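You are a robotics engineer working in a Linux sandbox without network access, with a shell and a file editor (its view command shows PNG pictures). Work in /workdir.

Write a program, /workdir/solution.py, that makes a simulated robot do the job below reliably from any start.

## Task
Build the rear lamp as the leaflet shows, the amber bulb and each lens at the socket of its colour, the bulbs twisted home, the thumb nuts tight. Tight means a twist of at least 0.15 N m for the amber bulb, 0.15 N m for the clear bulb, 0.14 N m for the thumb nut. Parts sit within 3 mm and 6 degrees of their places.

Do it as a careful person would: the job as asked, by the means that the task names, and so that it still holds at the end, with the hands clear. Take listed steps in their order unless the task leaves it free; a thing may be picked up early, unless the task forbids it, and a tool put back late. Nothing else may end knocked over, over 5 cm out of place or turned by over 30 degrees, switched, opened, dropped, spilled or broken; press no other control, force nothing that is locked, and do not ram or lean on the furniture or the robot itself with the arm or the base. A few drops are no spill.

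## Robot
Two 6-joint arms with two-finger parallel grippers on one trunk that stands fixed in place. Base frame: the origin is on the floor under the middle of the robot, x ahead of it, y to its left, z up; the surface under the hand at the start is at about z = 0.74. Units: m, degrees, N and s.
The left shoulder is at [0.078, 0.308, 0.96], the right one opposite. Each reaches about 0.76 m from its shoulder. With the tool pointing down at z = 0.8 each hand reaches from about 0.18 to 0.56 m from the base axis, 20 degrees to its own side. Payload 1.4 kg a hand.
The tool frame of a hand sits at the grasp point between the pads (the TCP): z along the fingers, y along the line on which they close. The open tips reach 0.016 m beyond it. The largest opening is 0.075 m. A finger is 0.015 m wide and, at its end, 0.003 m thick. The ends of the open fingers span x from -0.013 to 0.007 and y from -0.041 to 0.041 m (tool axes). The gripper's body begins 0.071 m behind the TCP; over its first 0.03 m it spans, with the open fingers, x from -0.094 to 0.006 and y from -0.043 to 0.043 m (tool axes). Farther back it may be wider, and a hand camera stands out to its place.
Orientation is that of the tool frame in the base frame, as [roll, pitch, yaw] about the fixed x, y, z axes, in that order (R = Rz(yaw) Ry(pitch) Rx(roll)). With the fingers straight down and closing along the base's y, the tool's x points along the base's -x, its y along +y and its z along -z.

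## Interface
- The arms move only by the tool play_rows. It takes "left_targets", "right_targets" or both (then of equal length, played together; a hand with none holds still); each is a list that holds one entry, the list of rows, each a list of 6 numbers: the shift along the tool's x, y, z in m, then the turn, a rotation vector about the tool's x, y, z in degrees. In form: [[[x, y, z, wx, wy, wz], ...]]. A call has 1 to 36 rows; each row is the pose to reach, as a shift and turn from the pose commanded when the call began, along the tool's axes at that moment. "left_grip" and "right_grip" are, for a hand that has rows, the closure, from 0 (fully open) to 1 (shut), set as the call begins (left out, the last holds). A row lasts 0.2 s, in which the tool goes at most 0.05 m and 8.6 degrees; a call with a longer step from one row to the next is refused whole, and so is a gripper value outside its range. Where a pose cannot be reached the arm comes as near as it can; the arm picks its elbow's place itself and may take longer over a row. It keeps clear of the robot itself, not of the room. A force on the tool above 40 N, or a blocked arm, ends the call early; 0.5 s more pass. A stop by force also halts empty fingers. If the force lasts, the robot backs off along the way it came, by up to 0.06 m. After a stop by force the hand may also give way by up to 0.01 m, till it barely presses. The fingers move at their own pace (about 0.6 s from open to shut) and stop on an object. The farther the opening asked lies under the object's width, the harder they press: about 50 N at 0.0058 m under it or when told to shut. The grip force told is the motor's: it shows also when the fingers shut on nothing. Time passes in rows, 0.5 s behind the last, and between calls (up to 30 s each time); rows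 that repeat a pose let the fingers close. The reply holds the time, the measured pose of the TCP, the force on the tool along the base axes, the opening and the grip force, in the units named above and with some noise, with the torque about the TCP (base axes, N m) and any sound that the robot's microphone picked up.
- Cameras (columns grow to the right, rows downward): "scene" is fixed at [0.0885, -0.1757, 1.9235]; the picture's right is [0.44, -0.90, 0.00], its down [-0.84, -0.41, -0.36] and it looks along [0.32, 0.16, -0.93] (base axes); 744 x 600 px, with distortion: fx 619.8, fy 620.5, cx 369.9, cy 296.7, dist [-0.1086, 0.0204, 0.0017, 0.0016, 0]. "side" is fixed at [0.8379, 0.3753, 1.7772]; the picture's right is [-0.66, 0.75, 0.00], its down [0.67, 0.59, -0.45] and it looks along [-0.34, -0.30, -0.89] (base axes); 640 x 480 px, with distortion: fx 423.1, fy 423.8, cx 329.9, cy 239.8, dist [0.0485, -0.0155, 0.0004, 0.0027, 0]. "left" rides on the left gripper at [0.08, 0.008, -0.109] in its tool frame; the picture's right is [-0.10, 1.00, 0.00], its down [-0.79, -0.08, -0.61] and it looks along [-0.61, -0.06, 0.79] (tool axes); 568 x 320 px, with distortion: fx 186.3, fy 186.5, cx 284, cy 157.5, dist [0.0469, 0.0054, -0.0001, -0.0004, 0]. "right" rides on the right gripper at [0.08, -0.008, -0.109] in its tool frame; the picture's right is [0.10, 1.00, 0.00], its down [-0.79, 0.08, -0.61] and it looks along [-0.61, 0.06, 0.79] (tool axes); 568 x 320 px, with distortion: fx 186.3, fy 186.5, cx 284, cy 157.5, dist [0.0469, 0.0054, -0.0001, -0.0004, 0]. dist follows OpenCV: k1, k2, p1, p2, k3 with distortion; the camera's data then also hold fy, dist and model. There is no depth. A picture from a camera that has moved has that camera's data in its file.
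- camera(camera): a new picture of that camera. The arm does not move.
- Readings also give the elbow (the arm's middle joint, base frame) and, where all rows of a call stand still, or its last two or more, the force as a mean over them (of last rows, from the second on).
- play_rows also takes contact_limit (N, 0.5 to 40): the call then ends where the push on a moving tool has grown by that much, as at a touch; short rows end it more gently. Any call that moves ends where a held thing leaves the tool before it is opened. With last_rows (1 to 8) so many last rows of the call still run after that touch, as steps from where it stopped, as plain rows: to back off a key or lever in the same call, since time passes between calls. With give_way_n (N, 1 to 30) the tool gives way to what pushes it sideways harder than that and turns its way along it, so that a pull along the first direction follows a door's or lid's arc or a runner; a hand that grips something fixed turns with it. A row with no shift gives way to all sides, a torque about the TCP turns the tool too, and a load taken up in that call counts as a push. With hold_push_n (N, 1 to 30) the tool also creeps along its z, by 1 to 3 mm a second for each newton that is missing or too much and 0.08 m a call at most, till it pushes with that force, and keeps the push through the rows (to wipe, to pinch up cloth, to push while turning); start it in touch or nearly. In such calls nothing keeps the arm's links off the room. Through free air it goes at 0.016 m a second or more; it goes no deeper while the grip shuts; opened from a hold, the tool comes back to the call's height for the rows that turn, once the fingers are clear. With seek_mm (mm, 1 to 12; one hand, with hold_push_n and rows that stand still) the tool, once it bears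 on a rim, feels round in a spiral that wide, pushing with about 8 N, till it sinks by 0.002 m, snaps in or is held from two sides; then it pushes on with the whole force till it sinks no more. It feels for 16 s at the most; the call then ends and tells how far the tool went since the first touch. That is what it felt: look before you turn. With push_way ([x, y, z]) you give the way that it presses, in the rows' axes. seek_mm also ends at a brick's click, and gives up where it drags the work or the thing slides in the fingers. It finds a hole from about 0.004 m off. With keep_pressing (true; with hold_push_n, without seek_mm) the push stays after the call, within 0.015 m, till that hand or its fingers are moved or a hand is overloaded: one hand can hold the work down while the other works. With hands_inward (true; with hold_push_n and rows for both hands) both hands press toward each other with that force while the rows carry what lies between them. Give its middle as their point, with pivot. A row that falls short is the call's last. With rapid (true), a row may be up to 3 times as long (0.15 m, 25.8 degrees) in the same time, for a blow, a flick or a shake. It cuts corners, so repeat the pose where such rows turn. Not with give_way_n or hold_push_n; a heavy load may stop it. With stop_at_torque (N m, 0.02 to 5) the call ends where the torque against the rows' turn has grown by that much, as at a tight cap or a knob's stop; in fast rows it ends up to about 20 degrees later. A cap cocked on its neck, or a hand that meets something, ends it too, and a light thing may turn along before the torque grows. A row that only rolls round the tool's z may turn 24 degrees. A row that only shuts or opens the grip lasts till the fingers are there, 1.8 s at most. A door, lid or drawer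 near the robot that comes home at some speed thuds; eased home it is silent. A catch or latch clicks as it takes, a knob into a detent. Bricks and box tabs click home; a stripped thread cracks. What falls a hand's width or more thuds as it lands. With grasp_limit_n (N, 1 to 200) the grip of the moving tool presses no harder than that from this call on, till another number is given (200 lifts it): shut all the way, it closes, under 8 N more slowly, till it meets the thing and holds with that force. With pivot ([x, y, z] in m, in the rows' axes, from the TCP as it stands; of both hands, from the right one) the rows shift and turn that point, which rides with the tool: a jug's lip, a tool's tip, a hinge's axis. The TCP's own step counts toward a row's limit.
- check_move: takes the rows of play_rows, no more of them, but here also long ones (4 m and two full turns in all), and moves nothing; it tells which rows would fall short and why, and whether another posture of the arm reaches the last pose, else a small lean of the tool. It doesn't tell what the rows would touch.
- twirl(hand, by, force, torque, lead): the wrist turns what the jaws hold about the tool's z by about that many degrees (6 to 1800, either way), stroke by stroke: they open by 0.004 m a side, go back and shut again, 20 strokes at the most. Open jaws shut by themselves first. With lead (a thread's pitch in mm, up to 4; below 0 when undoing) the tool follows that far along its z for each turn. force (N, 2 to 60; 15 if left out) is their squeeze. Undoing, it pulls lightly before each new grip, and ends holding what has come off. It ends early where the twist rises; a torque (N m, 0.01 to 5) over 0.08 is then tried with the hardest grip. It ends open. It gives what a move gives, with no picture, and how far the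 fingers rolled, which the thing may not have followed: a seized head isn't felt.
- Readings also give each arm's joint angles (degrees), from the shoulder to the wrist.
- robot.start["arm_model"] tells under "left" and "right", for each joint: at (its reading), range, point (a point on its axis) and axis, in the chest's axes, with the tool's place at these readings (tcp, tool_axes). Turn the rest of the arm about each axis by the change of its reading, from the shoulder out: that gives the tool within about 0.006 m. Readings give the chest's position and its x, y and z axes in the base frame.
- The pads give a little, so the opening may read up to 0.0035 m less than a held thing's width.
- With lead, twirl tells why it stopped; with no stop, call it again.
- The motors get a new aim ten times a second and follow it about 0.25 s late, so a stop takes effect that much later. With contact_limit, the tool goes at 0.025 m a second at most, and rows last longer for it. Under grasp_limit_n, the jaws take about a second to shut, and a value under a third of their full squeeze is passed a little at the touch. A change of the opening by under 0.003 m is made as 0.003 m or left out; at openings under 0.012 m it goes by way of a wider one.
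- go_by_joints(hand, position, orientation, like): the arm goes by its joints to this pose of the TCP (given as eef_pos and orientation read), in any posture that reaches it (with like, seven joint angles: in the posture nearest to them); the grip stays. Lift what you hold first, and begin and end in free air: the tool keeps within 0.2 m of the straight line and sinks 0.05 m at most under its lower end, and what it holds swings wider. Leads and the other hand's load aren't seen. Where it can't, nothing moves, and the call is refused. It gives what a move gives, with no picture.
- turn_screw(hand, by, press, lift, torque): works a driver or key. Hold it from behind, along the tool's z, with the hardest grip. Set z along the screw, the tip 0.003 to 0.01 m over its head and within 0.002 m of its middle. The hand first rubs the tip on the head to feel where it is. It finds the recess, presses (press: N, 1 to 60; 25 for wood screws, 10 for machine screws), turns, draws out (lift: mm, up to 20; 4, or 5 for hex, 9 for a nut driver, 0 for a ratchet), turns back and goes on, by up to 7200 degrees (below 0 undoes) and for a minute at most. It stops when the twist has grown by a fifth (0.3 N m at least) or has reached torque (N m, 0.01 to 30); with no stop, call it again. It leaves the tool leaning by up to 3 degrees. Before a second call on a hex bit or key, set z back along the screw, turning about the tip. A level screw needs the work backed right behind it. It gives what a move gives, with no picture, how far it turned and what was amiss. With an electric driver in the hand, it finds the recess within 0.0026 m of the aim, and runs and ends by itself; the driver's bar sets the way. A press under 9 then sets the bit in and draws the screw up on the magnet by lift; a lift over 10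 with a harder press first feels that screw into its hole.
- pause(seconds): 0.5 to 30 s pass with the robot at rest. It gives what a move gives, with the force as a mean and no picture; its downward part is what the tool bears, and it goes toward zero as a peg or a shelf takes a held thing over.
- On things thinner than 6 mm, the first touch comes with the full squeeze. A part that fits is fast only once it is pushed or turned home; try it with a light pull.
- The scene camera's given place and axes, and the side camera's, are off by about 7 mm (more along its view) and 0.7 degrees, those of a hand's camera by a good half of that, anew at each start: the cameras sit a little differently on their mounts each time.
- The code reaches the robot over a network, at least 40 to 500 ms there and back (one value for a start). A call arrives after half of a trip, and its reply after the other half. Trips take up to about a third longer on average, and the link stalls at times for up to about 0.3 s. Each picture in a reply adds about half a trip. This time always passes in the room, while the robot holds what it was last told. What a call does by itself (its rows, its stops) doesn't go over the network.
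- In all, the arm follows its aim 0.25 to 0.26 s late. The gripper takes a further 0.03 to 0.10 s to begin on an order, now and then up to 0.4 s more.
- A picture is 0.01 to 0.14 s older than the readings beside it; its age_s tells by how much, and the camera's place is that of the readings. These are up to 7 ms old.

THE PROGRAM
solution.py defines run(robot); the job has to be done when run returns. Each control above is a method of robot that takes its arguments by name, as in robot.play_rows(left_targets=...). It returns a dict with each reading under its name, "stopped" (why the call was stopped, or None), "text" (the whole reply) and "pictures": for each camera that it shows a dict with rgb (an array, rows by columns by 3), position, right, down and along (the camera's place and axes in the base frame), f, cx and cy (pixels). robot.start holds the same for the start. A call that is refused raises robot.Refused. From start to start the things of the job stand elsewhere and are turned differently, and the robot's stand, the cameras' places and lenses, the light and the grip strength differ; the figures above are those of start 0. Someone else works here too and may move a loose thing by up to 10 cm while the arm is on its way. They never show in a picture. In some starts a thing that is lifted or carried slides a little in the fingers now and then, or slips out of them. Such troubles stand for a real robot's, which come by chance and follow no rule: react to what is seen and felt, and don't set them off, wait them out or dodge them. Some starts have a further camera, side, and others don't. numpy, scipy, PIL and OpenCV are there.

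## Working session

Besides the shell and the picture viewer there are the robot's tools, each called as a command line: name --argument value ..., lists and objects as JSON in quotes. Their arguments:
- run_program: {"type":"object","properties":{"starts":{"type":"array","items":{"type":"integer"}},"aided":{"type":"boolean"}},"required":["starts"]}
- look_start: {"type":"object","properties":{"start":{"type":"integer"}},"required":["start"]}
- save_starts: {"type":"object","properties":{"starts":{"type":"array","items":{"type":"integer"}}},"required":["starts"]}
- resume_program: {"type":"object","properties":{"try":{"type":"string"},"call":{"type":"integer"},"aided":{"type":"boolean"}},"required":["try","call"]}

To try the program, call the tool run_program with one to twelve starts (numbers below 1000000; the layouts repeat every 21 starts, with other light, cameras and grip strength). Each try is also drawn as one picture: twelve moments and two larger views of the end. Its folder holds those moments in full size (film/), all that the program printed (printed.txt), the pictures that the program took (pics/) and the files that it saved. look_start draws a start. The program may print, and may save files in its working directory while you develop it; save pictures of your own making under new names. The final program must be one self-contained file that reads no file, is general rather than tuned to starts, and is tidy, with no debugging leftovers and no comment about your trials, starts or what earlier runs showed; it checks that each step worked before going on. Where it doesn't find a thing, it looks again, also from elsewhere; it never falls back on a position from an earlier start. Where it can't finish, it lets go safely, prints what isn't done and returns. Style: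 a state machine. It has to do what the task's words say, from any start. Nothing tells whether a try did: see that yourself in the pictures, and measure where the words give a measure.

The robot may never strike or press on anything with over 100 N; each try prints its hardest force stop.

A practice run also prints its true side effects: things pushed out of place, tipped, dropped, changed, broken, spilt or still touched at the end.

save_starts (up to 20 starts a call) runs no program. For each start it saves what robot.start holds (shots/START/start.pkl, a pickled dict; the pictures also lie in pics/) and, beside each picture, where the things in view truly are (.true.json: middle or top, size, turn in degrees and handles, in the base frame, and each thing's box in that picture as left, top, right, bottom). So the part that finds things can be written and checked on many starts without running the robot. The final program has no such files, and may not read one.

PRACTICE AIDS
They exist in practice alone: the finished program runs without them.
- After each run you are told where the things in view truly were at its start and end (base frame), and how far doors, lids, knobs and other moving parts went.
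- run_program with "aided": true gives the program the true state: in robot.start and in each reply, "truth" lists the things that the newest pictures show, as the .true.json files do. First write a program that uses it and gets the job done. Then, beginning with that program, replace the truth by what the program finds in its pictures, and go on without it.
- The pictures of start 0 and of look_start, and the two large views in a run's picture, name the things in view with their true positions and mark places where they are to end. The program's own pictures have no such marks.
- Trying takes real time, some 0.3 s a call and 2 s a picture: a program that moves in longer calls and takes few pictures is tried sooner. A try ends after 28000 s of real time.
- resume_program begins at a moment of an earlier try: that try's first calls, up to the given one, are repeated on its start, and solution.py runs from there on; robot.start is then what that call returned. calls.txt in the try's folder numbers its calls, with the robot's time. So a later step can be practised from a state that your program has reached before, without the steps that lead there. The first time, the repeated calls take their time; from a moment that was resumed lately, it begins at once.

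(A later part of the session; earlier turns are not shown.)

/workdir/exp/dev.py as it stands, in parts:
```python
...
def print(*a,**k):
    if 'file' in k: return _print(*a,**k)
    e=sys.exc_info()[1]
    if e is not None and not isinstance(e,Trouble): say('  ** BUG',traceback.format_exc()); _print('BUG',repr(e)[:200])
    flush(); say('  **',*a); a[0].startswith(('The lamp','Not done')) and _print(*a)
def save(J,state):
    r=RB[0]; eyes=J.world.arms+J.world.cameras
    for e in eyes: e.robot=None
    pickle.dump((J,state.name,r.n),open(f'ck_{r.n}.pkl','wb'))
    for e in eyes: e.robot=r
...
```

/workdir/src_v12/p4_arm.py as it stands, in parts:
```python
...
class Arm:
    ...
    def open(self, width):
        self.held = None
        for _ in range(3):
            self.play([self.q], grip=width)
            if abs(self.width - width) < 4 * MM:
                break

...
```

run_program --starts '[400,401,402,403,404,405,406,407,408,409,410,411]' --aided false

```text
start 400: the program ran to its end; ended at 2029 s after 922 calls; force stops 0; side effects: none; picture: runs/095_start400/film.png
truly, at the start (base frame, m): lamp housing middle [0.604, -0.005, 0.764], turned -4.0 degrees; reflector bowl middle [0.571, 0.281, 0.764], turned 6.0 degrees; amber lens middle [0.536, -0.471, 0.759], turned -112.0 degrees; reflector bowl middle [0.686, 0.49, 0.756], turned -129.0 degrees; red lens middle [0.455, -0.118, 0.759], turned -96.0 degrees; reflector bowl middle [0.514, 0.11, 0.756], turned 148.0 degrees; clear lens middle [0.52, -0.354, 0.759], turned 77.0 degrees; blue seal middle [0.738, 0.273, 0.758], turned -112.0 degrees; chrome bezel middle [0.691, -0.392, 0.76], turned -90.0 degrees; amber bulb middle [0.495, 0.29, 0.769], turned -94.0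 degrees; clear bulb middle [0.392, 0.132, 0.75], turned -118.0 degrees; clear bulb middle [0.456, 0.421, 0.751], turned -103.0 degrees; thumb nut middle [0.536, -0.2, 0.747], turned 121.0 degrees; thumb nut middle [0.437, -0.186, 0.747], turned -7.0 degrees; bulb block middle [0.495, 0.29, 0.748], turned -94.0 degrees; reflector block middle [0.59, 0.307, 0.747], turned -90.0 degrees
truly, at the end (base frame, m): lamp housing middle [0.443, -0.094, 0.764], turned 82.0 degrees; reflector bowl middle [0.45, -0.096, 0.764], turned -53.0 degrees; amber lens middle [0.44, -0.169, 0.791], turned -62.0 degrees; reflector bowl middle [0.44, -0.169, 0.764], turned 133.0 degrees; red lens middle [0.451, -0.096, 0.791], turned -63.0 degrees; reflector bowl middle [0.46, -0.022, 0.764], turned 139.0 degrees; clear lens middle [0.459, -0.023, 0.791], turned 159.0 degrees; blue seal middle [0.45, -0.095, 0.771], turned -98.0 degrees; chrome bezel middle [0.45, -0.096, 0.779], turned -98.0 degrees; amber bulb middle [0.44, -0.169, 0.777], turned 128.0 degrees; clear bulb middle [0.45, -0.095, 0.777], turned 26.0 degrees; clear bulb middle [0.46, -0.022, 0.777], turned 107.0 degrees; thumb nut middle [0.468, 0.042, 0.789], turned 127.0 degrees; thumb nut middle [0.432, -0.232, 0.789], turned -26.0 degrees
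The lamp is built.

start 401: the program ran to its end; ended at 1570 s after 830 calls; force stops 0; side effects: none; picture: runs/095_start401/film.png
truly, at the start (base frame, m): lamp housing middle [0.592, -0.046, 0.764], turned -25.0 degrees; reflector bowl middle [0.425, 0.377, 0.756], turned -1.0 degrees; amber lens middle [0.536, -0.542, 0.759], turned -12.0 degrees; reflector bowl middle [0.509, 0.118, 0.756], turned -58.0 degrees; red lens middle [0.582, -0.202, 0.759], turned -90.0 degrees; reflector bowl middle [0.71, 0.105, 0.756], turned 1.0 degrees; clear lens middle [0.583, -0.346, 0.759], turned -95.0 degrees; blue seal middle [0.73, 0.322, 0.758], turned -63.0 degrees; chrome bezel middle [0.696, -0.328, 0.76], turned -97.0 degrees; amber bulb middle [0.498, 0.272, 0.769], turned -85.0 degrees; clear bulb middle [0.436, 0.246, 0.751], turned -111.0 degrees; clear bulb middle [0.467, 0.465, 0.751], turned 114.0 degrees; thumb nut middle [0.463, -0.23, 0.747], turned -34.0 degrees; thumb nut middle [0.414, -0.321, 0.747], turned -170.0 degrees; bulb block middle [0.498, 0.272, 0.748], turned -85.0 degrees; reflector block middle [0.578, 0.306, 0.747], turned -90.0 degrees
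truly, at the end (base frame, m): lamp housing middle [0.47, -0.039, 0.764], turned -83.0 degrees; reflector bowl middle [0.455, 0.033, 0.764], turned 17.0 degrees; amber lens middle [0.455, 0.033, 0.791], turned 64.0 degrees; red lens middle [0.464, -0.039, 0.791], turned -122.0 degrees; reflector bowl middle [0.472, -0.113, 0.764], turned -59.0 degrees; clear lens middle [0.473, -0.113, 0.791], turned -62.0 degrees; blue seal middle [0.463, -0.04, 0.771], turned -83.0 degrees; chrome bezel middle [0.464, -0.04, 0.779], turned -83.0 degrees; amber bulb middle [0.454, 0.034, 0.777], turned 152.0 degrees; clear bulb middle [0.463, -0.04, 0.777], turned 99.0 degrees; clear bulb middle [0.472, -0.113, 0.777], turned 93.0 degrees; thumb nut middle [0.446, 0.097, 0.789], turned -84.0 degrees; thumb nut middle [0.479, -0.177, 0.789], turned -117.0 degrees
The lamp is built.

start 402: the program ran to its end; ended at 1857 s after 848 calls; force stops 0; side effects: none; picture: runs/095_start402/film.png
truly, at the start (base frame, m): lamp housing middle [0.402, -0.055, 0.764], turned 13.0 degrees; reflector bowl middle [0.329, 0.404, 0.756], turned -174.0 degrees; amber lens middle [0.387, -0.555, 0.759], turned -40.0 degrees; reflector bowl middle [0.463, 0.108, 0.756], turned 65.0 degrees; red lens middle [0.454, -0.258, 0.759], turned -87.0 degrees; reflector bowl middle [0.444, 0.3, 0.764], turned -142.0 degrees; clear lens middle [0.438, -0.425, 0.759], turned -81.0 degrees; blue seal middle [0.573, 0.302, 0.758], turned -93.0 degrees; chrome bezel middle [0.555, -0.369, 0.76], turned -93.0 degrees; amber bulb middle [0.271, 0.223, 0.751], turned 36.0 degrees; clear bulb middle [0.331, 0.055, 0.751], turned -77.0 degrees; clear bulb middle [0.333, 0.284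, 0.769], turned -90.0 degrees; thumb nut middle [0.435, -0.164, 0.747], turned -153.0 degrees; thumb nut middle [0.325, -0.22, 0.747], turned 174.0 degrees; bulb block middle [0.333, 0.226, 0.748], turned -90.0 degrees; reflector block middle [0.444, 0.3, 0.747], turned -85.0 degrees
truly, at the end (base frame, m): lamp housing middle [0.388, -0.003, 0.764], turned 35.0 degrees; reflector bowl middle [0.391, -0.009, 0.764], turned 122.0 degrees; amber lens middle [0.331, -0.052, 0.791], turned 75.0 degrees; reflector bowl middle [0.331, -0.052, 0.764], turned 72.0 degrees; red lens middle [0.391, -0.01, 0.791], turned -44.0 degrees; reflector bowl middle [0.452, 0.033, 0.764], turned -106.0 degrees; clear lens middle [0.451, 0.034, 0.791], turned -23.0 degrees; blue seal middle [0.392, -0.009, 0.771], turned -145.0 degrees; chrome bezel middle [0.392, -0.01, 0.779], turned 35.0 degrees; amber bulb middle [0.331, -0.051, 0.777], turned -161.0 degrees; clear bulb middle [0.452, 0.034, 0.777], turned -20.0 degrees; clear bulb middle [0.392, -0.009, 0.777], turned 145.0 degrees; thumb nut middle [0.505, 0.07, 0.789], turned -169.0 degrees; thumb nut middle [0.278, -0.088, 0.789], turned 172.0 degrees
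The lamp is built.

start 403: the program ran to its end; ended at 1794 s after 883 calls; force stops 0; side effects: none; picture: runs/095_start403/film.png
truly, at the start (base frame, m): lamp housing middle [0.577, -0.109, 0.764], turned -81.0 degrees; reflector bowl middle [0.483, 0.349, 0.756], turned 95.0 degrees; amber lens middle [0.542, -0.589, 0.759], turned 104.0 degrees; reflector bowl middle [0.569, 0.345, 0.756], turned -165.0 degrees; red lens middle [0.49, -0.341, 0.759], turned -173.0 degrees; reflector bowl middle [0.439, -0.111, 0.756], turned -40.0 degrees; clear lens middle [0.562, -0.475, 0.759], turned -85.0 degrees; blue seal middle [0.674, 0.225, 0.758], turned -88.0 degrees; chrome bezel middle [0.711, -0.487, 0.76], turned -107.0 degrees; amber bulb middle [0.424, 0.104, 0.751], turned -74.0 degrees; clear bulb middle [0.426, 0.007, 0.751], turned 123.0 degrees; clear bulb middle [0.443, 0.185, 0.751], turned 15.0 degrees; thumb nut middle [0.424, -0.297, 0.747], turned -116.0 degrees; thumb nut middle [0.43, -0.447, 0.747], turned -42.0 degrees; bulb block middle [0.483, 0.176, 0.748], turned -90.0 degrees; reflector block middle [0.578, 0.206, 0.747], turned -90.0 degrees
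truly, at the end (base frame, m): lamp housing middle [0.471, -0.101, 0.764], turned -77.0 degrees; reflector bowl middle [0.465, -0.103, 0.764], turned 47.0 degrees; amber lens middle [0.448, -0.03, 0.791], turned -173.0 degrees; reflector bowl middle [0.483, -0.175, 0.764], turned 178.0 degrees; red lens middle [0.465, -0.102, 0.791], turned 180.0 degrees; reflector bowl middle [0.447, -0.031, 0.764], turned 18.0 degrees; clear lens middle [0.482, -0.174, 0.791], turned -65.0 degrees; blue seal middle [0.465, -0.102, 0.771], turned -76.0 degrees; chrome bezel middle [0.465, -0.102, 0.779], turned -77.0 degrees; amber bulb middle [0.448, -0.031, 0.777], turned 109.0 degrees; clear bulb middle [0.482, -0.175, 0.777], turned -161.0 degrees; clear bulb middle [0.465, -0.103, 0.777], turned -154.0 degrees; thumb nut middle [0.497, -0.237, 0.789], turned -163.0 degrees; thumb nut middle [0.433, 0.031, 0.789], turned 81.0 degrees
The lamp is built.

start 404: the program ran to its end; ended at 2079 s after 920 calls; force stops 0; side effects: none; picture: runs/095_start404/film.png
truly, at the start (base frame, m): lamp housing middle [0.561, -0.042, 0.764], turned -148.0 degrees; reflector bowl middle [0.564, 0.414, 0.756], turned -112.0 degrees; amber lens middle [0.462, -0.534, 0.759], turned -139.0 degrees; reflector bowl middle [0.465, 0.425, 0.756], turned 161.0 degrees; red lens middle [0.432, -0.276, 0.759], turned 1.0 degrees; reflector bowl middle [0.588, 0.16, 0.764], turned -151.0 degrees; clear lens middle [0.548, -0.26, 0.759], turned -97.0 degrees; blue seal middle [0.771, 0.267, 0.758], turned -116.0 degrees; chrome bezel middle [0.665, -0.382, 0.76], turned -85.0 degrees; amber bulb middle [0.367, 0.244, 0.751], turned 101.0 degrees; clear bulb middle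 [0.363, 0.176, 0.751], turned 93.0 degrees; clear bulb middle [0.456, 0.273, 0.769], turned -99.0 degrees; thumb nut middle [0.435, -0.364, 0.747], turned -122.0 degrees; thumb nut middle [0.506, -0.365, 0.747], turned -41.0 degrees; bulb block middle [0.447, 0.216, 0.748], turned -99.0 degrees; reflector block middle [0.566, 0.273, 0.747], turned -85.0 degrees
truly, at the end (base frame, m): lamp housing middle [0.421, -0.069, 0.764], turned -85.0 degrees; reflector bowl middle [0.413, -0.07, 0.764], turned -173.0 degrees; amber lens middle [0.407, 0.003, 0.791], turned 17.0 degrees; reflector bowl middle [0.406, 0.003, 0.764], turned 84.0 degrees; red lens middle [0.414, -0.07, 0.791], turned 63.0 degrees; reflector bowl middle [0.421, -0.144, 0.764], turned 154.0 degrees; clear lens middle [0.421, -0.144, 0.791], turned -101.0 degrees; blue seal middle [0.414, -0.07, 0.771], turned -84.0 degrees; chrome bezel middle [0.415, -0.071, 0.779], turned -85.0 degrees; amber bulb middle [0.407, 0.004, 0.777], turned 82.0 degrees; clear bulb middle [0.421, -0.144, 0.777], turned 160.0 degrees; clear bulb middle [0.414, -0.07, 0.777], turned 127.0 degrees; thumb nut middle [0.427, -0.208, 0.789], turned -120.0 degrees; thumb nut middle [0.401, 0.067, 0.789], turned -15.0 degrees
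fetch: the right arm stopped: stopped in row 7 (right hand): the held thing left the tool; the commanded pose is now the measured one
The lamp is built.

start 405: the program ran to its end; ended at 1877 s after 865 calls; force stops 0; side effects: none; picture: runs/095_start405/film.png
truly, at the start (base frame, m): lamp housing middle [0.631, -0.013, 0.764], turned -75.0 degrees; reflector bowl middle [0.551, 0.389, 0.764], turned -147.0 degrees; amber lens middle [0.416, -0.455, 0.759], turned -106.0 degrees; reflector bowl middle [0.452, 0.473, 0.756], turned -121.0 degrees; red lens middle [0.472, -0.202, 0.759], turned -94.0 degrees; reflector bowl middle [0.498, -0.079, 0.756], turned -81.0 degrees; clear lens middle [0.526, -0.382, 0.759], turned -85.0 degrees; blue seal middle [0.692, 0.356, 0.758], turned -78.0 degrees; chrome bezel middle [0.644, -0.377, 0.76], turned -88.0 degrees; amber bulb middle [0.483, 0.248, 0.751], turned -14.0 degrees; clear bulb middle [0.379, 0.124, 0.751], turned -98.0 degrees; clear bulb middle [0.433, 0.334, 0.769], turned -90.0 degrees; thumb nut middle [0.4, -0.268, 0.747], turned 23.0 degrees; thumb nut middle [0.437, -0.334, 0.747], turned -150.0 degrees; bulb block middle [0.433, 0.276, 0.748], turned -90.0 degrees; reflector block middle [0.546, 0.34, 0.747], turned -92.0 degrees
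truly, at the end (base frame, m): lamp housing middle [0.447, 0.0, 0.764], turned -106.0 degrees; reflector bowl middle [0.44, 0.001, 0.764], turned 164.0 degrees; amber lens middle [0.461, 0.074, 0.791], turned -37.0 degrees; reflector bowl middle [0.461, 0.073, 0.764], turned -178.0 degrees; red lens middle [0.44, 0.001, 0.791], turned -30.0 degrees; reflector bowl middle [0.42, -0.069, 0.764], turned -44.0 degrees; clear lens middle [0.42, -0.069, 0.791], turned -71.0 degrees; blue seal middle [0.44, 0.002, 0.771], turned -106.0 degrees; chrome bezel middle [0.44, 0.003, 0.779], turned -106.0 degrees; amber bulb middle [0.46, 0.073, 0.777], turned -21.0 degrees; clear bulb middle [0.419, -0.07, 0.777], turned 99.0 degrees; clear bulb middle [0.44, 0.002, 0.777], turned 124.0 degrees; thumb nut middle [0.478, 0.134, 0.789], turned 45.0 degrees; thumb nut middle [0.402, -0.131, 0.789], turned -143.0 degrees
fit: the right arm stopped: stopped in row 8 (right hand): the held thing left the tool; the commanded pose is now the measured one
The lamp is built.

start 406: the program ran to its end; ended at 1595 s after 789 calls; force stops 0; side effects: none; picture: runs/095_start406/film.png
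truly, at the start (base frame, m): lamp housing middle [0.479, 0.079, 0.764], turned 126.0 degrees; reflector bowl middle [0.567, 0.587, 0.756], turned -68.0 degrees; amber lens middle [0.626, -0.423, 0.759], turned 86.0 degrees; reflector bowl middle [0.582, 0.36, 0.764], turned -109.0 degrees; red lens middle [0.564, -0.144, 0.759], turned -156.0 degrees; reflector bowl middle [0.448, 0.555, 0.756], turned 31.0 degrees; clear lens middle [0.54, -0.28, 0.759], turned -122.0 degrees; blue seal middle [0.707, 0.415, 0.758], turned -95.0 degrees; chrome bezel middle [0.688, -0.196, 0.76], turned -88.0 degrees; amber bulb middle [0.41, 0.362, 0.751], turned 33.0 degrees; clear bulb middle [0.416, 0.277, 0.751], turned 179.0 degrees; clear bulb middle [0.407, 0.466, 0.751], turned 144.0 degrees; thumb nut middle [0.44, -0.129, 0.747], turned 30.0 degrees; thumb nut middle [0.421, -0.191, 0.747], turned -100.0 degrees; bulb block middle [0.483, 0.376, 0.748], turned -90.0 degrees; reflector block middle [0.563, 0.388, 0.747], turned -81.0 degrees
truly, at the end (base frame, m): lamp housing middle [0.432, 0.073, 0.764], turned 79.0 degrees; reflector bowl middle [0.453, 0.144, 0.764], turned -113.0 degrees; amber lens middle [0.425, -0.001, 0.791], turned 117.0 degrees; reflector bowl middle [0.424, -0.001, 0.764], turned -110.0 degrees; red lens middle [0.439, 0.072, 0.791], turned -126.0 degrees; reflector bowl middle [0.439, 0.071, 0.764], turned -17.0 degrees; clear lens middle [0.453, 0.144, 0.791], turned -75.0 degrees; blue seal middle [0.439, 0.072, 0.771], turned -101.0 degrees; chrome bezel middle [0.44, 0.072, 0.779], turned -101.0 degrees; amber bulb middle [0.425, -0.001, 0.777], turned 104.0 degrees; clear bulb middle [0.453, 0.145, 0.777], turned -30.0 degrees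; clear bulb middle [0.439, 0.072, 0.777], turned -9.0 degrees; thumb nut middle [0.465, 0.208, 0.789], turned 57.0 degrees; thumb nut middle [0.412, -0.063, 0.789], turned -99.0 degrees
The lamp is built.

start 407: the program ran to its end; ended at 1805 s after 805 calls; force stops 0; side effects: none; picture: runs/095_start407/film.png
truly, at the start (base frame, m): lamp housing middle [0.454, -0.03, 0.764], turned 34.0 degrees; reflector bowl middle [0.698, 0.28, 0.756], turned 114.0 degrees; amber lens middle [0.456, -0.45, 0.759], turned -179.0 degrees; reflector bowl middle [0.48, 0.3, 0.764], turned -88.0 degrees; red lens middle [0.481, -0.248, 0.759], turned 154.0 degrees; reflector bowl middle [0.332, 0.337, 0.756], turned 37.0 degrees; clear lens middle [0.45, -0.355, 0.759], turned -77.0 degrees; blue seal middle [0.585, 0.369, 0.758], turned -85.0 degrees; chrome bezel middle [0.605, -0.386, 0.76], turned -92.0 degrees; amber bulb middle [0.325, 0.154, 0.751], turned 91.0 degrees; clear bulb middle [0.408, 0.172, 0.751], turned 20.0 degrees; clear bulb middle [0.408, 0.363, 0.769], turned -87.0 degrees; thumb nut middle [0.361, -0.19, 0.747], turned 123.0 degrees; thumb nut middle [0.348, -0.441, 0.747], turned -50.0 degrees; bulb block middle [0.411, 0.305, 0.748], turned -87.0 degrees; reflector block middle [0.48, 0.3, 0.747], turned -88.0 degrees
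truly, at the end (base frame, m): lamp housing middle [0.412, 0.005, 0.764], turned 55.0 degrees; reflector bowl middle [0.375, -0.059, 0.764], turned 78.0 degrees; amber lens middle [0.374, -0.059, 0.791], turned -103.0 degrees; reflector bowl middle [0.459, 0.062, 0.764], turned -125.0 degrees; red lens middle [0.417, 0.001, 0.791], turned 149.0 degrees; reflector bowl middle [0.417, 0.002, 0.764], turned 3.0 degrees; clear lens middle [0.459, 0.062, 0.791], turned -50.0 degrees; blue seal middle [0.416, 0.002, 0.771], turned -125.0 degrees; chrome bezel middle [0.417, 0.001, 0.779], turned -125.0 degrees; amber bulb middle [0.375, -0.059, 0.777], turned 18.0 degrees; clear bulb middle [0.417, 0.001, 0.777], turned 40.0 degrees; clear bulb middle [0.459, 0.062, 0.777], turned 111.0 degrees; thumb nut middle [0.496, 0.115, 0.789], turned 142.0 degrees; thumb nut middle [0.339, -0.112, 0.789], turned -6.0 degrees
fetch: the clear bulb is not where it was
The lamp is built.

start 408: the program ran to its end; ended at 1787 s after 866 calls; force stops 0; side effects: none; picture: runs/095_start408/film.png
truly, at the start (base frame, m): lamp housing middle [0.581, 0.001, 0.764], turned -93.0 degrees; reflector bowl middle [0.588, 0.503, 0.756], turned -58.0 degrees; amber lens middle [0.485, -0.482, 0.759], turned 52.0 degrees; reflector bowl middle [0.459, 0.037, 0.756], turned 105.0 degrees; red lens middle [0.579, -0.24, 0.759], turned -80.0 degrees; reflector bowl middle [0.725, 0.129, 0.756], turned 21.0 degrees; clear lens middle [0.545, -0.365, 0.759], turned -118.0 degrees; blue seal middle [0.71, 0.34, 0.758], turned -96.0 degrees; chrome bezel middle [0.73, -0.377, 0.76], turned -94.0 degrees; amber bulb middle [0.417, 0.343, 0.751], turned -117.0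 degrees; clear bulb middle [0.459, 0.12, 0.751], turned -177.0 degrees; clear bulb middle [0.487, 0.445, 0.751], turned -49.0 degrees; thumb nut middle [0.438, -0.185, 0.747], turned 118.0 degrees; thumb nut middle [0.437, -0.255, 0.747], turned 46.0 degrees; bulb block middle [0.483, 0.276, 0.748], turned -90.0 degrees; reflector block middle [0.578, 0.306, 0.747], turned -90.0 degrees
truly, at the end (base frame, m): lamp housing middle [0.442, 0.016, 0.764], turned -84.0 degrees; reflector bowl middle [0.434, 0.015, 0.764], turned -115.0 degrees; amber lens middle [0.428, 0.088, 0.791], turned 130.0 degrees; reflector bowl middle [0.427, 0.088, 0.764], turned 153.0 degrees; red lens middle [0.434, 0.015, 0.791], turned -54.0 degrees; reflector bowl middle [0.443, -0.059, 0.764], turned -40.0 degrees; clear lens middle [0.442, -0.059, 0.791], turned -111.0 degrees; blue seal middle [0.434, 0.015, 0.771], turned -84.0 degrees; chrome bezel middle [0.435, 0.014, 0.779], turned -84.0 degrees; amber bulb middle [0.427, 0.089, 0.777], turned 131.0 degrees; clear bulb middle [0.435, 0.015, 0.777], turned 111.0 degrees; clear bulb middle [0.443, -0.058, 0.777], turned 101.0 degrees; thumb nut middle [0.42, 0.152, 0.789], turned 102.0 degrees; thumb nut middle [0.449, -0.122, 0.789], turned 100.0 degrees
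fetch: the clear lens is not where it was
The lamp is built.

start 409: the program ran to its end; ended at 1808 s after 819 calls; force stops 0; side effects: none; picture: runs/095_start409/film.png
truly, at the start (base frame, m): lamp housing middle [0.582, -0.115, 0.764], turned -102.0 degrees; reflector bowl middle [0.477, 0.173, 0.764], turned 1.0 degrees; amber lens middle [0.394, -0.452, 0.759], turned -86.0 degrees; reflector bowl middle [0.475, 0.405, 0.756], turned -147.0 degrees; red lens middle [0.472, -0.343, 0.759], turned -86.0 degrees; reflector bowl middle [0.353, -0.174, 0.756], turned -147.0 degrees; clear lens middle [0.478, -0.441, 0.759], turned -90.0 degrees; blue seal middle [0.605, 0.237, 0.758], turned -103.0 degrees; chrome bezel middle [0.573, -0.462, 0.76], turned -91.0 degrees; amber bulb middle [0.318, 0.113, 0.751], turned -141.0 degrees; clear bulb middle [0.431, -0.107, 0.751], turned -78.0 degrees; clear bulb middle [0.335, 0.195, 0.751], turned -95.0 degrees; thumb nut middle [0.441, -0.202, 0.747], turned -151.0 degrees; thumb nut middle [0.359, -0.519, 0.747], turned -124.0 degrees; bulb block middle [0.383, 0.176, 0.748], turned -90.0 degrees; reflector block middle [0.475, 0.21, 0.747], turned -92.0 degrees
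truly, at the end (base frame, m): lamp housing middle [0.476, -0.051, 0.764], turned -67.0 degrees; reflector bowl middle [0.47, -0.053, 0.764], turned -27.0 degrees; amber lens middle [0.441, 0.015, 0.791], turned -26.0 degrees; reflector bowl middle [0.44, 0.014, 0.764], turned -136.0 degrees; red lens middle [0.47, -0.053, 0.791], turned -48.0 degrees; reflector bowl middle [0.499, -0.121, 0.764], turned -94.0 degrees; clear lens middle [0.5, -0.121, 0.791], turned -58.0 degrees; blue seal middle [0.47, -0.053, 0.771], turned -67.0 degrees; chrome bezel middle [0.47, -0.053, 0.779], turned -67.0 degrees; amber bulb middle [0.441, 0.015, 0.777], turned 107.0 degrees; clear bulb middle [0.47, -0.053, 0.777], turned -172.0 degrees; clear bulb middle [0.499, -0.122, 0.777], turned 118.0 degrees; thumb nut middle [0.415, 0.073, 0.789], turned -140.0 degrees; thumb nut middle [0.524, -0.18, 0.789], turned -85.0 degrees
turn: the right arm stopped: stopped in row 1 (right hand): the held thing left the tool; the commanded pose is now the measured one
The lamp is built.

start 410: the program ran to its end; ended at 1647 s after 849 calls; force stops 0; side effects: none; picture: runs/095_start410/film.png
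truly, at the start (base frame, m): lamp housing middle [0.585, 0.055, 0.764], turned 9.0 degrees; reflector bowl middle [0.549, 0.421, 0.76], turned -104.0 degrees; amber lens middle [0.57, -0.362, 0.759], turned -87.0 degrees; reflector bowl middle [0.578, 0.302, 0.764], turned 99.0 degrees; red lens middle [0.525, -0.108, 0.759], turned 121.0 degrees; reflector bowl middle [0.509, 0.603, 0.756], turned 109.0 degrees; clear lens middle [0.557, -0.264, 0.759], turned 93.0 degrees; blue seal middle [0.698, 0.437, 0.758], turned -93.0 degrees; chrome bezel middle [0.673, -0.275, 0.76], turned -91.0 degrees; amber bulb middle [0.406, 0.312, 0.751], turned 64.0 degrees; clear bulb middle [0.533, 0.177, 0.751], turned -57.0 degrees; clear bulb middle [0.416, 0.431, 0.751], turned 25.0 degrees; thumb nut middle [0.546, -0.185, 0.747], turned -3.0 degrees; thumb nut middle [0.429, -0.274, 0.747], turned 66.0 degrees; bulb block middle [0.483, 0.376, 0.748], turned -90.0 degrees; reflector block middle [0.578, 0.346, 0.747], turned -99.0 degrees
truly, at the end (base frame, m): lamp housing middle [0.437, -0.012, 0.764], turned 82.0 degrees; reflector bowl middle [0.454, 0.06, 0.764], turned -142.0 degrees; amber lens middle [0.434, -0.086, 0.791], turned -64.0 degrees; reflector bowl middle [0.444, -0.013, 0.764], turned 58.0 degrees; red lens middle [0.444, -0.013, 0.791], turned -100.0 degrees; reflector bowl middle [0.434, -0.086, 0.764], turned 23.0 degrees; clear lens middle [0.455, 0.06, 0.791], turned 124.0 degrees; blue seal middle [0.444, -0.013, 0.771], turned -98.0 degrees; chrome bezel middle [0.444, -0.014, 0.779], turned -98.0 degrees; amber bulb middle [0.433, -0.086, 0.777], turned 127.0 degrees; clear bulb middle [0.444, -0.013, 0.777], turned 107.0 degrees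; clear bulb middle [0.454, 0.061, 0.777], turned -23.0 degrees; thumb nut middle [0.463, 0.124, 0.789], turned -5.0 degrees; thumb nut middle [0.424, -0.149, 0.789], turned 67.0 degrees
fetch: the right arm stopped: stopped in row 7 (right hand): the held thing left the tool; the commanded pose is now the measured one
The lamp is built.

start 411: the program ran to its end; ended at 1186 s after 597 calls; force stops 0; side effects: none; picture: runs/095_start411/film.png
truly, at the start (base frame, m): lamp housing middle [0.606, -0.104, 0.764], turned -173.0 degrees; reflector bowl middle [0.45, 0.501, 0.756], turned -88.0 degrees; amber lens middle [0.545, -0.444, 0.759], turned -135.0 degrees; reflector bowl middle [0.701, 0.019, 0.756], turned -122.0 degrees; red lens middle [0.578, -0.244, 0.759], turned -90.0 degrees; reflector bowl middle [0.543, 0.096, 0.756], turned -83.0 degrees; clear lens middle [0.468, -0.316, 0.759], turned -89.0 degrees; blue seal middle [0.696, 0.322, 0.758], turned -98.0 degrees; chrome bezel middle [0.706, -0.386, 0.76], turned -97.0 degrees; amber bulb middle [0.418, 0.225, 0.751], turned -179.0 degrees; clear bulb middle [0.45, 0.136, 0.751], turned 97.0 degrees; clear bulb middle [0.425, 0.307, 0.751], turned 73.0 degrees; thumb nut middle [0.561, -0.312, 0.747], turned 140.0 degrees; thumb nut middle [0.422, -0.432, 0.747], turned 2.0 degrees; bulb block middle [0.483, 0.276, 0.748], turned -90.0 degrees; reflector block middle [0.578, 0.306, 0.747], turned -90.0 degrees
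truly, at the end (base frame, m): lamp housing middle [0.451, -0.088, 0.764], turned -91.0 degrees; reflector bowl middle [0.444, -0.014, 0.764], turned -160.0 degrees; amber lens middle [0.444, -0.014, 0.791], turned -94.0 degrees; reflector bowl middle [0.443, -0.162, 0.764], turned 179.0 degrees; red lens middle [0.442, -0.088, 0.791], turned -22.0 degrees; reflector bowl middle [0.443, -0.088, 0.764], turned -119.0 degrees; clear lens middle [0.444, -0.163, 0.791], turned -89.0 degrees; blue seal middle [0.443, -0.087, 0.771], turned -91.0 degrees; chrome bezel middle [0.621, -0.375, 0.743], turned -97.0 degrees; amber bulb middle [0.444, -0.014, 0.777], turned 144.0 degrees; clear bulb middle [0.443, -0.162, 0.777], turned 165.0 degrees; clear bulb middle [0.444, -0.088, 0.777], turned 124.0 degrees; thumb nut middle [0.561, -0.312, 0.747], turned 140.0 degrees; thumb nut middle [0.422, -0.432, 0.747], turned 2.0 degrees
fetch: there is no way to put the reflector down
fetch: there is no way to bring the bezel to its seat
haul: the bezel lies out of reach
haul: the bezel lies out of reach
haul: the bezel lies out of reach
haul: the bezel lies out of reach
fetch: there is no way to bring the bezel to its seat
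fetch: there is no way to bring the bezel to its seat
fetch: there is no way to bring the bezel to its seat
fetch: there is no way to bring the bezel to its seat
Not done: bezel, thumb nut, thumb nut
```

View /workdir/runs/095_start411/film.png

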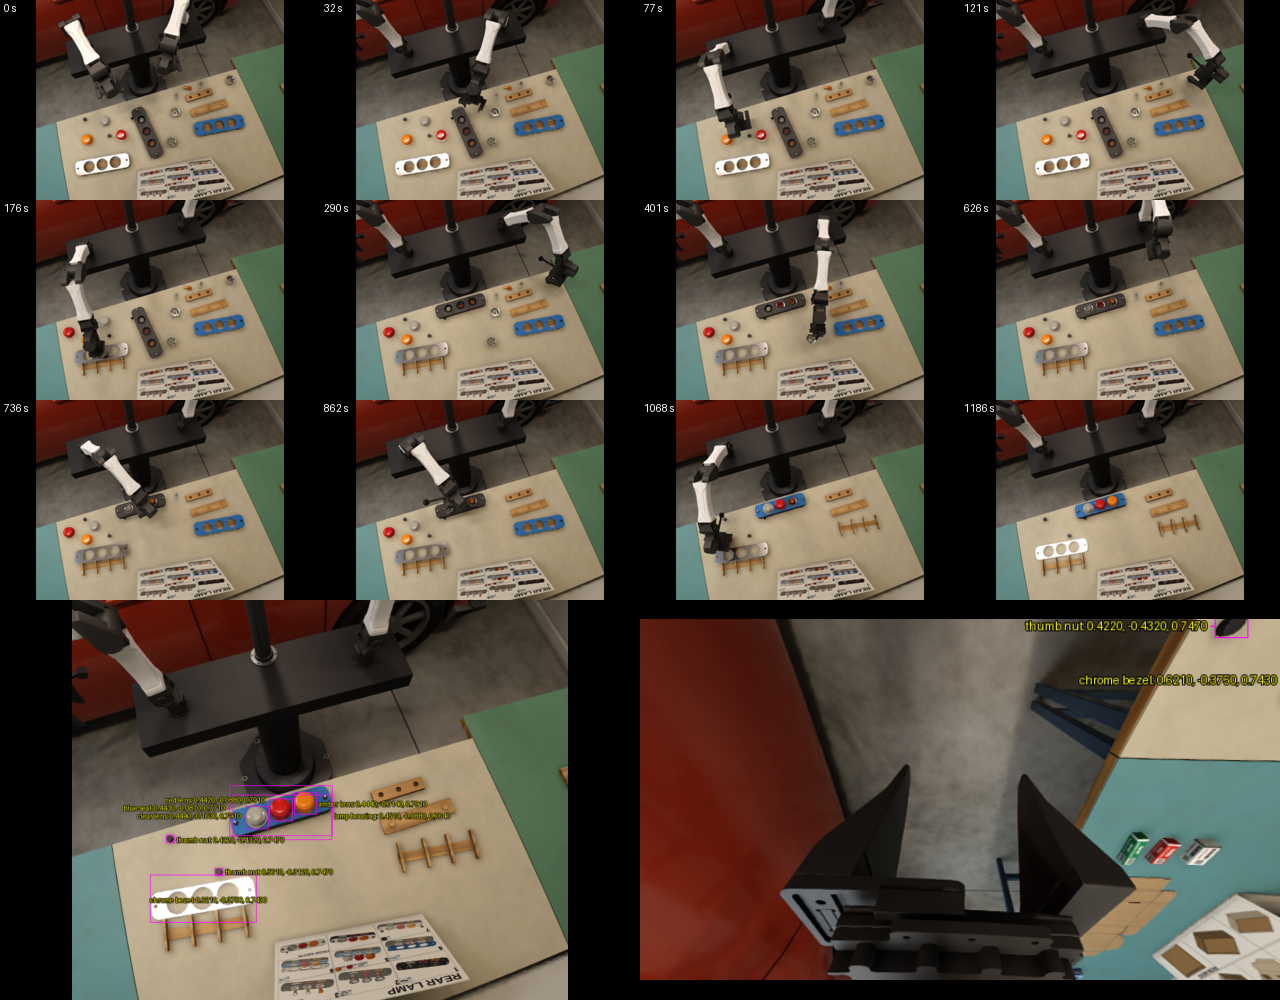

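```bash
cd /workdir; ls runs/095_start411 runs/095_start411/film; ls runs/095_start411/pics | wc -l; sed -n 1,6p runs/095_start411/calls.txt | cut -c1-220; grep -n "^class Plate" -A82 src/p5a_parts.py; grep -n "^class Rest" -A32 src/p5a_parts.py
```

```text
runs/095_start411:
calls.txt
film
film.png
pics
printed.txt
solution.py

runs/095_start411/film:
00_0s.png
01_32s.png
02_77s.png
03_121s.png
04_176s.png
05_290s.png
06_401s.png
07_626s.png
08_736s.png
09_862s.png
10_1068s.png
11_1186s.png
300
1 1.1 s go_by_joints
2 6.8 s play_rows
3 7.0 s camera
4 8.0 s go_by_joints
5 12.5 s play_rows
6 12.7 s camera
357:class Plate(Part):
358-    """Is held by the web between two holes, and drops the last of its way, as the fingers cannot follow."""
359-    headings, spins, raised = Item.headings, END_FOR_END, 17 * MM
360-    in_hand, in_seat = spread(1.5, 1, 1.5, 1.5), spread(0.8, 0.4, 0.08, 0.3)
361-    rub, most_nudges = 10 * MM, 16
362-
363-    @staticmethod
364-    def web_grips(thickness, under, cost=0):
365-        """The tips reach so far under the plate, and the fingers cross it midway on the web."""
366-        grips, depth = [], under + thickness / 2
367-        edges = np.vstack([np.linspace(TIP[0], TIP[1], 40), np.linspace(TIP[0], (FINGER_FRONT, 0, -0.01), 40),
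368-                           np.linspace(TIP[1], (FINGER[3, 1], 0, FINGER[3, 0]), 40)])
369-        for pitch, yaw in itertools.product(range(-30, 61, 3), (np.pi / 2, -np.pi / 2)):
370-            G = pinch_above((PITCH / 2 * MM, 0, -under), pitch, yaw)
371-            P = apply(G, edges)
372-            across = P[np.abs(P[:, 2] - P[:, 2].min() - depth) < 0.5 * MM, 1]
373-            grips.append(Grip(shift(y=-(across.min() + across.max()) / 2) @ G, cost + (pitch / 30) ** 2))
374-        return grips
375-
376-    def stances(self, world):
377-        x, y, _ = self.middle()
378-        R = rot_z(heading(self.T[:3, 0]))
379-        level, leaning = [self.resting(R, x, y, self.raised)], [self.T]
380-        if self.fallen:
381-            level.append(self.resting(R, x, y))
382-            leaning += [self.resting(R @ rot((rad(roll), 0, 0)), x, y, floor)
383-                        for roll, floor in ((0, 0.008), (0, 0.04), (-25, 0), (25, 0))]
384-        return ([Stance(T, spread(25, 0.3, 0.2, 8), 0.1) for T in level]
385-                + [Stance(T, spread(15, 10, 5, 8), 0.15) for T in leaning])
386-
387-    def set_downs(self, x, y):
388-        return []
389-
390-
391-class Seal(Plate):
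392-    stuff, section = "blue", 1 * MM
393-    usual_grips, rescue_grips = Plate.web_grips(SEAL.height, 6 * MM), Plate.web_grips(SEAL.height, -0.8 * MM, 2)
394-    widths, opening, release, force = (14 * MM, 29 * MM), 36 * MM, 27 * MM, 25
395-    seat, hover, mouth, aim = 30 * MM, 66 * MM, 49 * MM, 47 * MM
396-    presses, probes = [(x * MM, 0, SEAL.height) for x in (-PITCH / 2, PITCH / 2)], (47 * MM,)
397-
398-    def __init__(self, belief):
399-        super().__init__(belief, "seal", SEAL)
400-
401-
402-class Bezel(Plate):
403-    stuff, section = "grey", 4 * MM
404-    usual_grips, rescue_grips = Plate.web_grips(BEZEL.height, 6 * MM), Plate.web_grips(BEZEL.height, -0.8 * MM, 2)
405-    widths, opening, release, force = (10 * MM, 25 * MM), 30 * MM, 20 * MM, 40
406-    seat, hover, mouth, aim = 36 * MM, 80 * MM, 70 * MM, 65 * MM
407-    presses, probes = [(x * MM, 0, BEZEL.height) for x in (-118, 118)], (65 * MM,)
408-
409-    def __init__(self, belief):
410-        super().__init__(belief, "bezel", BEZEL)
411-
412-
103:class Rest(Item):
104-    """The rack that a plate lies on at the start."""
105-
106-    def __init__(self, belief, plate):
107-        super().__init__(belief, f"rest of the {plate.name}", REST_SPINE,
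108-                         [(REST_BAR, shift(x)) for x in (-0.115, -0.037, 0.037, 0.115)])
109-        self.status = Status.KNOWN
110-        self.lay_under(plate)
111-
112-    def lay_under(self, plate):
113-        self.put(shift(z=-plate.raised) @ plate.T, spread(0.1, 0.1, 0.01, 0.01))
114-
115-
116-class Housing(Item):
117-    stuff, section = "black", 20 * MM
118-
119-    def __init__(self, belief):
120-        glands = [(GLAND, spin @ shift(0.108, 0.047, 0.004)) for spin in END_FOR_END]
121-        super().__init__(belief, "housing", HOUSING,
122-                         glands + [(SOCKET, shift(x)) for x in SOCKETS] + [(STUD, shift(x)) for x in STUDS])
123-        self.sockets, self.fitted = {}, []
124-
125-    @property
126-    def least_fit(self):
127-        """Plates and lenses have play in their seats, so the outline of the whole fits less well."""
128-        return 0.45 if any(isinstance(part, Plate) for part in self.fitted) else 0.55
129-
130-    def features(self):
131-        plates = [part for part in self.fitted if isinstance(part, Plate)]
132-        fitted = [(part.shape, part.local) for part in self.fitted if part not in plates[:-1]]
133-        if plates:
134-            return [(SEALED.get(shape, shape), offset) for shape, offset in self.pieces()[:1] + fitted]
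135-        return self.pieces() + [(FITTED.get(shape, shape), offset) for shape, offset in fitted]
```

```bash
cd /workdir; awk '$2>60 && $2<215' runs/095_start411/calls.txt | awk '{printf "%s:%s:%s ", $1,$2,substr($4,1,3)}'; echo; ls runs/095_start411/pics | sed -n 1,90p | grep -v json | tr '\n' ' '; echo; grep -n "HAUL\|bezel" runs/094_start306/log.txt | head -40 | cut -c1-200; grep -n "REST_" src/p2_shapes.py; grep -n "fallen" src/p*.py
```

```text
29:64.8:pla 30:65.0:cam 31:69.1:pla 32:71.8:pla 33:72.0:cam 34:74.2:pla 35:74.4:cam 36:76.7:pla 37:76.9:cam 38:79.2:pla 39:79.4:cam 40:81.9:pla 41:82.1:cam 42:88.3:pla 43:92.2:pla 44:96.0:pla 45:96.2:cam 46:98.0:pau 47:98.2:cam 48:103.5:pla 49:103.7:cam 50:108.4:pla 51:108.5:cam 52:113.2:pla 53:113.4:cam 54:121.2:pla 55:121.4:cam 56:127.3:pla 57:127.5:cam 58:134.8:pla 59:138.3:pla 60:139.2:pla 61:142.1:pla 62:142.3:cam 63:144.6:pla 64:144.8:cam 65:146.9:pla 66:147.8:pla 67:148.8:pla 68:149.7:pla 69:151.8:pla 70:151.9:cam 71:157.9:pla 72:158.1:cam 73:160.7:pla 74:162.1:pla 75:164.2:pla 76:164.4:cam 77:166.0:pla 78:166.9:pla 79:167.8:pla 80:170.7:pla 81:170.9:cam 82:173.2:pla 83:176.1:pla 84:177.8:pla 85:179.9:pla 86:181.3:pla 87:183.0:pla 88:183.2:cam 89:184.9:pau 90:185.1:cam 91:190.6:pla 92:190.8:cam 93:193.1:pla 94:193.2:cam 95:195.6:pla 96:197.0:pla 97:197.9:pla 98:200.0:pla 99:200.2:cam 100:202.1:pla 101:202.2:cam 102:204.9:pla 103:206.3:pla 104:208.4:pla 105:208.6:cam 106:211.7:pla 107:212.6:pla 108:213.5:pla 
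000_left.png 000_right.png 000_scene.png 000_side.png 004_left.png 008_right.png 009_scene.png 013_left.png 015_left.png 018_left.png 021_left.png 023_left.png 029_right.png 032_right.png 034_right.png 037_right.png 040_scene.png 044_right.png 046_right.png 048_right.png 051_right.png 053_right.png 060_left.png 062_left.png 065_left.png 067_left.png 070_left.png 073_left.png 075_left.png 082_right.png 084_right.png 091_right.png 094_right.png 098_right.png 104_right.png 112_right.png 114_right.png 117_right.png 119_right.png 124_right.png 127_right.png 131_right.png 137_right.png 150_right.png 156_right.png 
3:  survey scene [ 388. -616.  578.] leaflet  | housing e[5,-7,0] | seal e[2,-6,0] | bezel e[8,-6,0] | reflector block  | bulb block  | red lens e[2,0,0] | amber lens e[3,6,0] | clear lens e[6,-12,0] 
10:  L24 bezel 0.65/215e[1,-1,0]
11:  L26 bezel 0.84/320e[3,-1,0]
12:  survey scene [ 384. -610.  584.] leaflet  | housing e[2,0,0] | seal e[0,0,0] | bezel e[3,-1,0] | reflector block  | bulb block  | red lens e[-1,6,0] | amber lens e[-1,13,0] | clear lens e[3,-5,0]
22:INSPECT bezel @37 t70
23:  L39 red lens 0.73/93e[2,4,0] | bezel 0.65>0.85/215e[5,5,-3]t0/3
36:HAUL reflector @53 t112
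37:  L58 bezel 0.85/355e[5,3,-3]t0/3
38:  L65 bezel 0.61>0.89/364e[1,3,0]
39:HAUL reflector @65 t137
41:  L67 housing 0.93/216e[1,1,0] | bezel 0.89/238e[2,3,0] | nut 1.00/54e[2,2,0] | red lens 0.85/145e[3,2,0]
42:  L69 housing 0.88/209e[2,1,0] | bezel 0.87/201e[2,2,0] | nut 0.98/62e[2,2,0] | red lens 0.82/153e[3,2,0]
46:  L80 bezel 0.95/191e[2,2,0] | amber lens 0.84/130e[3,2,0] | red lens 0.83/107e[3,0,0]t4/1
48:  L84 bezel? 0.64/192e[2,2,0] | amber lens 0.81/133e[2,2,0] | red lens 0.85~0.85/144e[2,0,0]
49:HAUL reflector @84 t171
58:  L100 housing 0.87/138e[2,1,0] | bezel? 0.64/103e[3,2,0] | red lens 0.85/152e[3,0,0] | amber lens 0.91/68e[3,1,0] | nut 1.00/59e[2,1,0] | nut 1.00/23e[2,1,0] | clear lens 0.86~0.86/156e[4,1,0]
59:HAUL reflector @100 t195
61:  L104 bezel 0.77/167e[3,2,0] | housing 0.89/153e[2,1,0]
64:  L116 bezel? 0.62/166e[2,2,0] | clear lens 0.74/135e[4,1,0] | housing 0.76~0.77/234e[3,1,0]
65:HAUL reflector @116 t222
71:HAUL reflector @133 t249
124:  L222 bezel 0.72/188e[2,3,-1] | clear lens 0.79/168e[3,2,0] | housing 0.86/482e[2,1,0] | refl 0.63/156e[1,0,1]t1/1
126:  L224 bezel 0.78/185e[2,2,-1] | clear lens 0.93/126e[3,1,1] | housing 0.85/496e[2,1,0] | refl 0.61/156e[1,1,0]t2/0
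217:  L408 bezel? 0.55/178e[2,3,-1] | housing 0.94/310e[3,1,0] | clear bulb 0.69/59e[2,1,1]t2/2
256:  L482 bezel 0.79/117e[2,3,-1] | red lens 0.88/128e[3,1,0] | amber lens 0.78/60e[3,2,0] | nut 1.00/52e[2,2,0] | nut 1.00/38e[2,3,0] | clear lens 0.86/153e[3,2,0]
257:  L484 bezel 0.71/84e[2,3,-1] | red lens 0.83/144e[3,1,0] | amber lens 0.95/58e[3,2,0] | nut 1.00/63e[2,2,0] | nut 1.00/42e[2,3,0] | clear lens 0.85/172e[3,2,1]
276:  L511 bezel 0.84/155e[2,3,-1] | housing 0.90/156e[1,1,0] | clear lens 0.80~0.89/145e[1,3,0]
279:  L513 bezel 0.98/175e[2,3,-1] | amber lens 0.86/175e[2,2,1] | red lens 0.86/158e[3,1,0]
297:  L537 bezel 0.73/191e[2,3,-1] | nut 1.00/62e[2,3,0] | amber lens 0.86/149e[2,2,1]
298:  L539 bezel 0.80/188e[2,3,-1] | nut 0.95/71e[2,3,0] | amber lens 0.80~0.81/152e[3,3,1]
312:FETCH bezel @561 t1097
313:  pick bezel [ 677.4 -380.   759.3] right cost 8.3 lean 36 pitch 36 -> [450.1 -89.4 808.2]
314:  L566 bezel 0.99/431e[3,3,-1]
315:  L568 bezel 0.99/358e[3,3,-1]
318:  L577 bezel 0.99/325e[2,0,2]t1/1
319:FIT bezel @577 t1121
320:  L579 housing 0.70~0.70/390e[3,1,0] | bezel 0.95/325e[3,1,0]t1/1
322:  L581 housing 0.73/478e[3,1,0] | bezel 0.95/325e[2,2,0]t1/1
324:  release bezel off [ 0.2  0.3 28.7] tilt 0.5 F [ 0.6 -0.1  2.3]
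325:CHECK bezel @587 t1142
181:REST_SPINE, REST_BAR = Slab(244, 30, 1, 8), Slab(9, 88, 1, 17)
src/p5a_parts.py:50:    stuff, section, raised, least_fit, size_doubt, fallen = "other", 0.0, 0.0, 0.55, 1e-4, False
src/p5a_parts.py:164:    presses are points to rub it in by. One that is tippy or may have fallen can lie in more ways."""
src/p5a_parts.py:175:        return self.usual_grips + (self.rescue_grips if self.fallen or self.is_toppled() else [])
src/p5a_parts.py:213:        for floor in floors if self.fallen or self.tippy else ():
src/p5a_parts.py:299:        """Also fallen over in a reflector."""
src/p5a_parts.py:300:        fallen = pose(rot_y(rad(44)), (12 * MM, 0, 43 * MM)) @ pose(p=-self.shape.centre)
src/p5a_parts.py:303:            self.stance(T @ pose(R) @ fallen, spread(2, 1.5, 4, 12), 0.0)
src/p5a_parts.py:348:        if self.fallen and abs(self.T[2, 2]) > 0.9 and view.shows(rings[1]).all():
src/p5a_parts.py:380:        if self.fallen:
src/p5b_world.py:50:        part.fallen, part.nudges = True, part.nudges + weight
src/p5b_world.py:70:        part.status, part.fallen = Status.SPOTTED if floor and part in self.small_parts else Status.LOST, True
src/p5b_world.py:119:                self.spot(eye, overview, item, 0.28 if second else 0.48, second and item.fallen and item in self.lenses)
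src/p5b_world.py:121:                self.spot(eye, overview, item, 0.3, item.fallen)
src/p7_hands.py:110:            part.fallen = True
src/p7_hands.py:152:            part.fallen = True
src/p8_job.py:132:            if cheapest > 7.5 + plate.moves and plate.moves < 6 and not plate.fallen:
```

```bash
cd /workdir; python3 - <<'EOF'
from PIL import Image, ImageDraw
d='runs/095_start411/'
ims=[Image.open(d+'pics/%03d_right.png'%n).convert('RGB') for n in (46,82,84,91,94,98,104,112)]
f=[Image.open(d+'film/'+n).convert('RGB') for n in ('03_121s.png','04_176s.png','05_290s.png','11_1186s.png')]
print(f[0].size)
W,H=568,320
M=Image.new('RGB',(W*3,H*4))
for i,im in enumerate(ims): M.paste(im,(i%3*W,i//3*H))
for j,im in enumerate(f):
    w,h=im.size; c=im.crop((int(.0*w),int(.55*h),int(.55*w),int(.95*h))).resize((W,H),Image.LANCZOS); i=8+j; M.paste(c,(i%3*W,i//3*H))
M.save('v/m.jpg',quality=88)
EOF
sed -n 60,135p src/p7_hands.py
```

```text
(640, 400)
        slide = carry @ np.diag(np.r_[np.array([3, 0.3, 3]) * MM, rad([1, 4, 1]) * part.swivel] ** 2) @ carry.T
        part.loosen(slide / 40)
        self.world.observe(arm, view, part, [Stance(part.T, slide, 0.15)], sure=0.6)

    def still_holds(self):
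        """Squeezes again, and tells whether the part is still there."""
        arm = self.arm
        part, arm.held = arm.held, None
        arm.shut(part.force)
        if arm.width > arm.held_width / 2:
            arm.held = part
        else:
            self.world.note_fall(part)
        return arm.held is not None

    # Carrying

    def pick_up(self, part, way):
        """Tells whether the part is held; it is left to be inspected if it seems to lie otherwise than planned for.
        Its outline between the fingers can mislead, so the third try goes by that inspection."""
        arm = way.arm

        def tool(height=0.0):
            return shift(z=height) @ part.T @ way.spin @ way.grip.tool

        planned, part.fumbles = tool(), part.fumbles + 1
        if part.fumbles > 4:
            self.world.dismiss(part)
            raise Trouble(f"the {part.name} cannot be gripped where it seems to be")
        opening, (least, most) = (WALL_OPENING, WALL_WIDTHS) if way.grip.by_wall else (way.opening, part.widths)
        self.go(arm, tool(0.05), opening)
        for height in (0.022, 0.0):
            if part.fumbles == 3:
                self.world.look(arm)
            else:
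                self.expect(part)
            change = gap(planned, tool())
            if norm(change[:3]) > 8 * MM or norm(change[3:]) > rad(10):
                part.status = Status.SPOTTED
                self.rise(0.03)
                return False
            arm.glide(tool(height), 0.04, free=height > 0)
        part.status = Status.SPOTTED
        arm.settle(tool(), 2 * MM, 2.5 * MM)
        if gap(tool(), arm.T)[2] > 6 * MM:
            raise Trouble(f"the fingers did not get down to the {part.name}")
        if apply(tool(), TIP)[:, 2].min() < BENCH + 1.5 * MM:
            arm.sink(tool(-3 * MM)[2, 3])
        arm.shut(part.force)
        if not least < arm.width < most:
            part.fallen = True
            raise Trouble(f"the grip on the {part.name} is {arm.width / MM:.0f} mm wide")
        local = inv(arm.T) @ part.T @ way.spin
        local[1, 3] -= apply(local, way.grip.tool[:3, 3])[1]
        carry = lever(arm.T[:3, :3] @ (local[:3, 3] - PADS))
        part.put(arm.T @ local, carry @ part.in_hand @ carry.T, arm)
        part.status, part.nudges, part.fumbles, part.missed_at, part.pressed = Status.KNOWN, 0, 0, (), False
        arm.held, arm.held_width = part, arm.width
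        self.rise()
        self.see_held(self.world.picture(arm))
        return True

    def end_spin(self, goal, lenient=True):
        """The spin in which the held part can be brought to a pose with ease; if lenient, at all, if need be atilt."""
        arm, part = self.arm, self.arm.held
        planner, tool = Planner(self.world, part, lenient=lenient), inv(part.local)
        for lean in rad([0, 2, -2, 4, -4] if lenient else [0]):
            spins = part.spins @ pose(rot(tool[:3, 1] * lean))
            cost, i = planner.cheapest(arm, goal @ spins @ tool, part.release)
            if cost < (np.inf if lenient else 4):
                return spins[i]
        return None

    def let_go(self, T, cov, parent=None):
        part = self.arm.held
        part.put(T, cov, parent)
```

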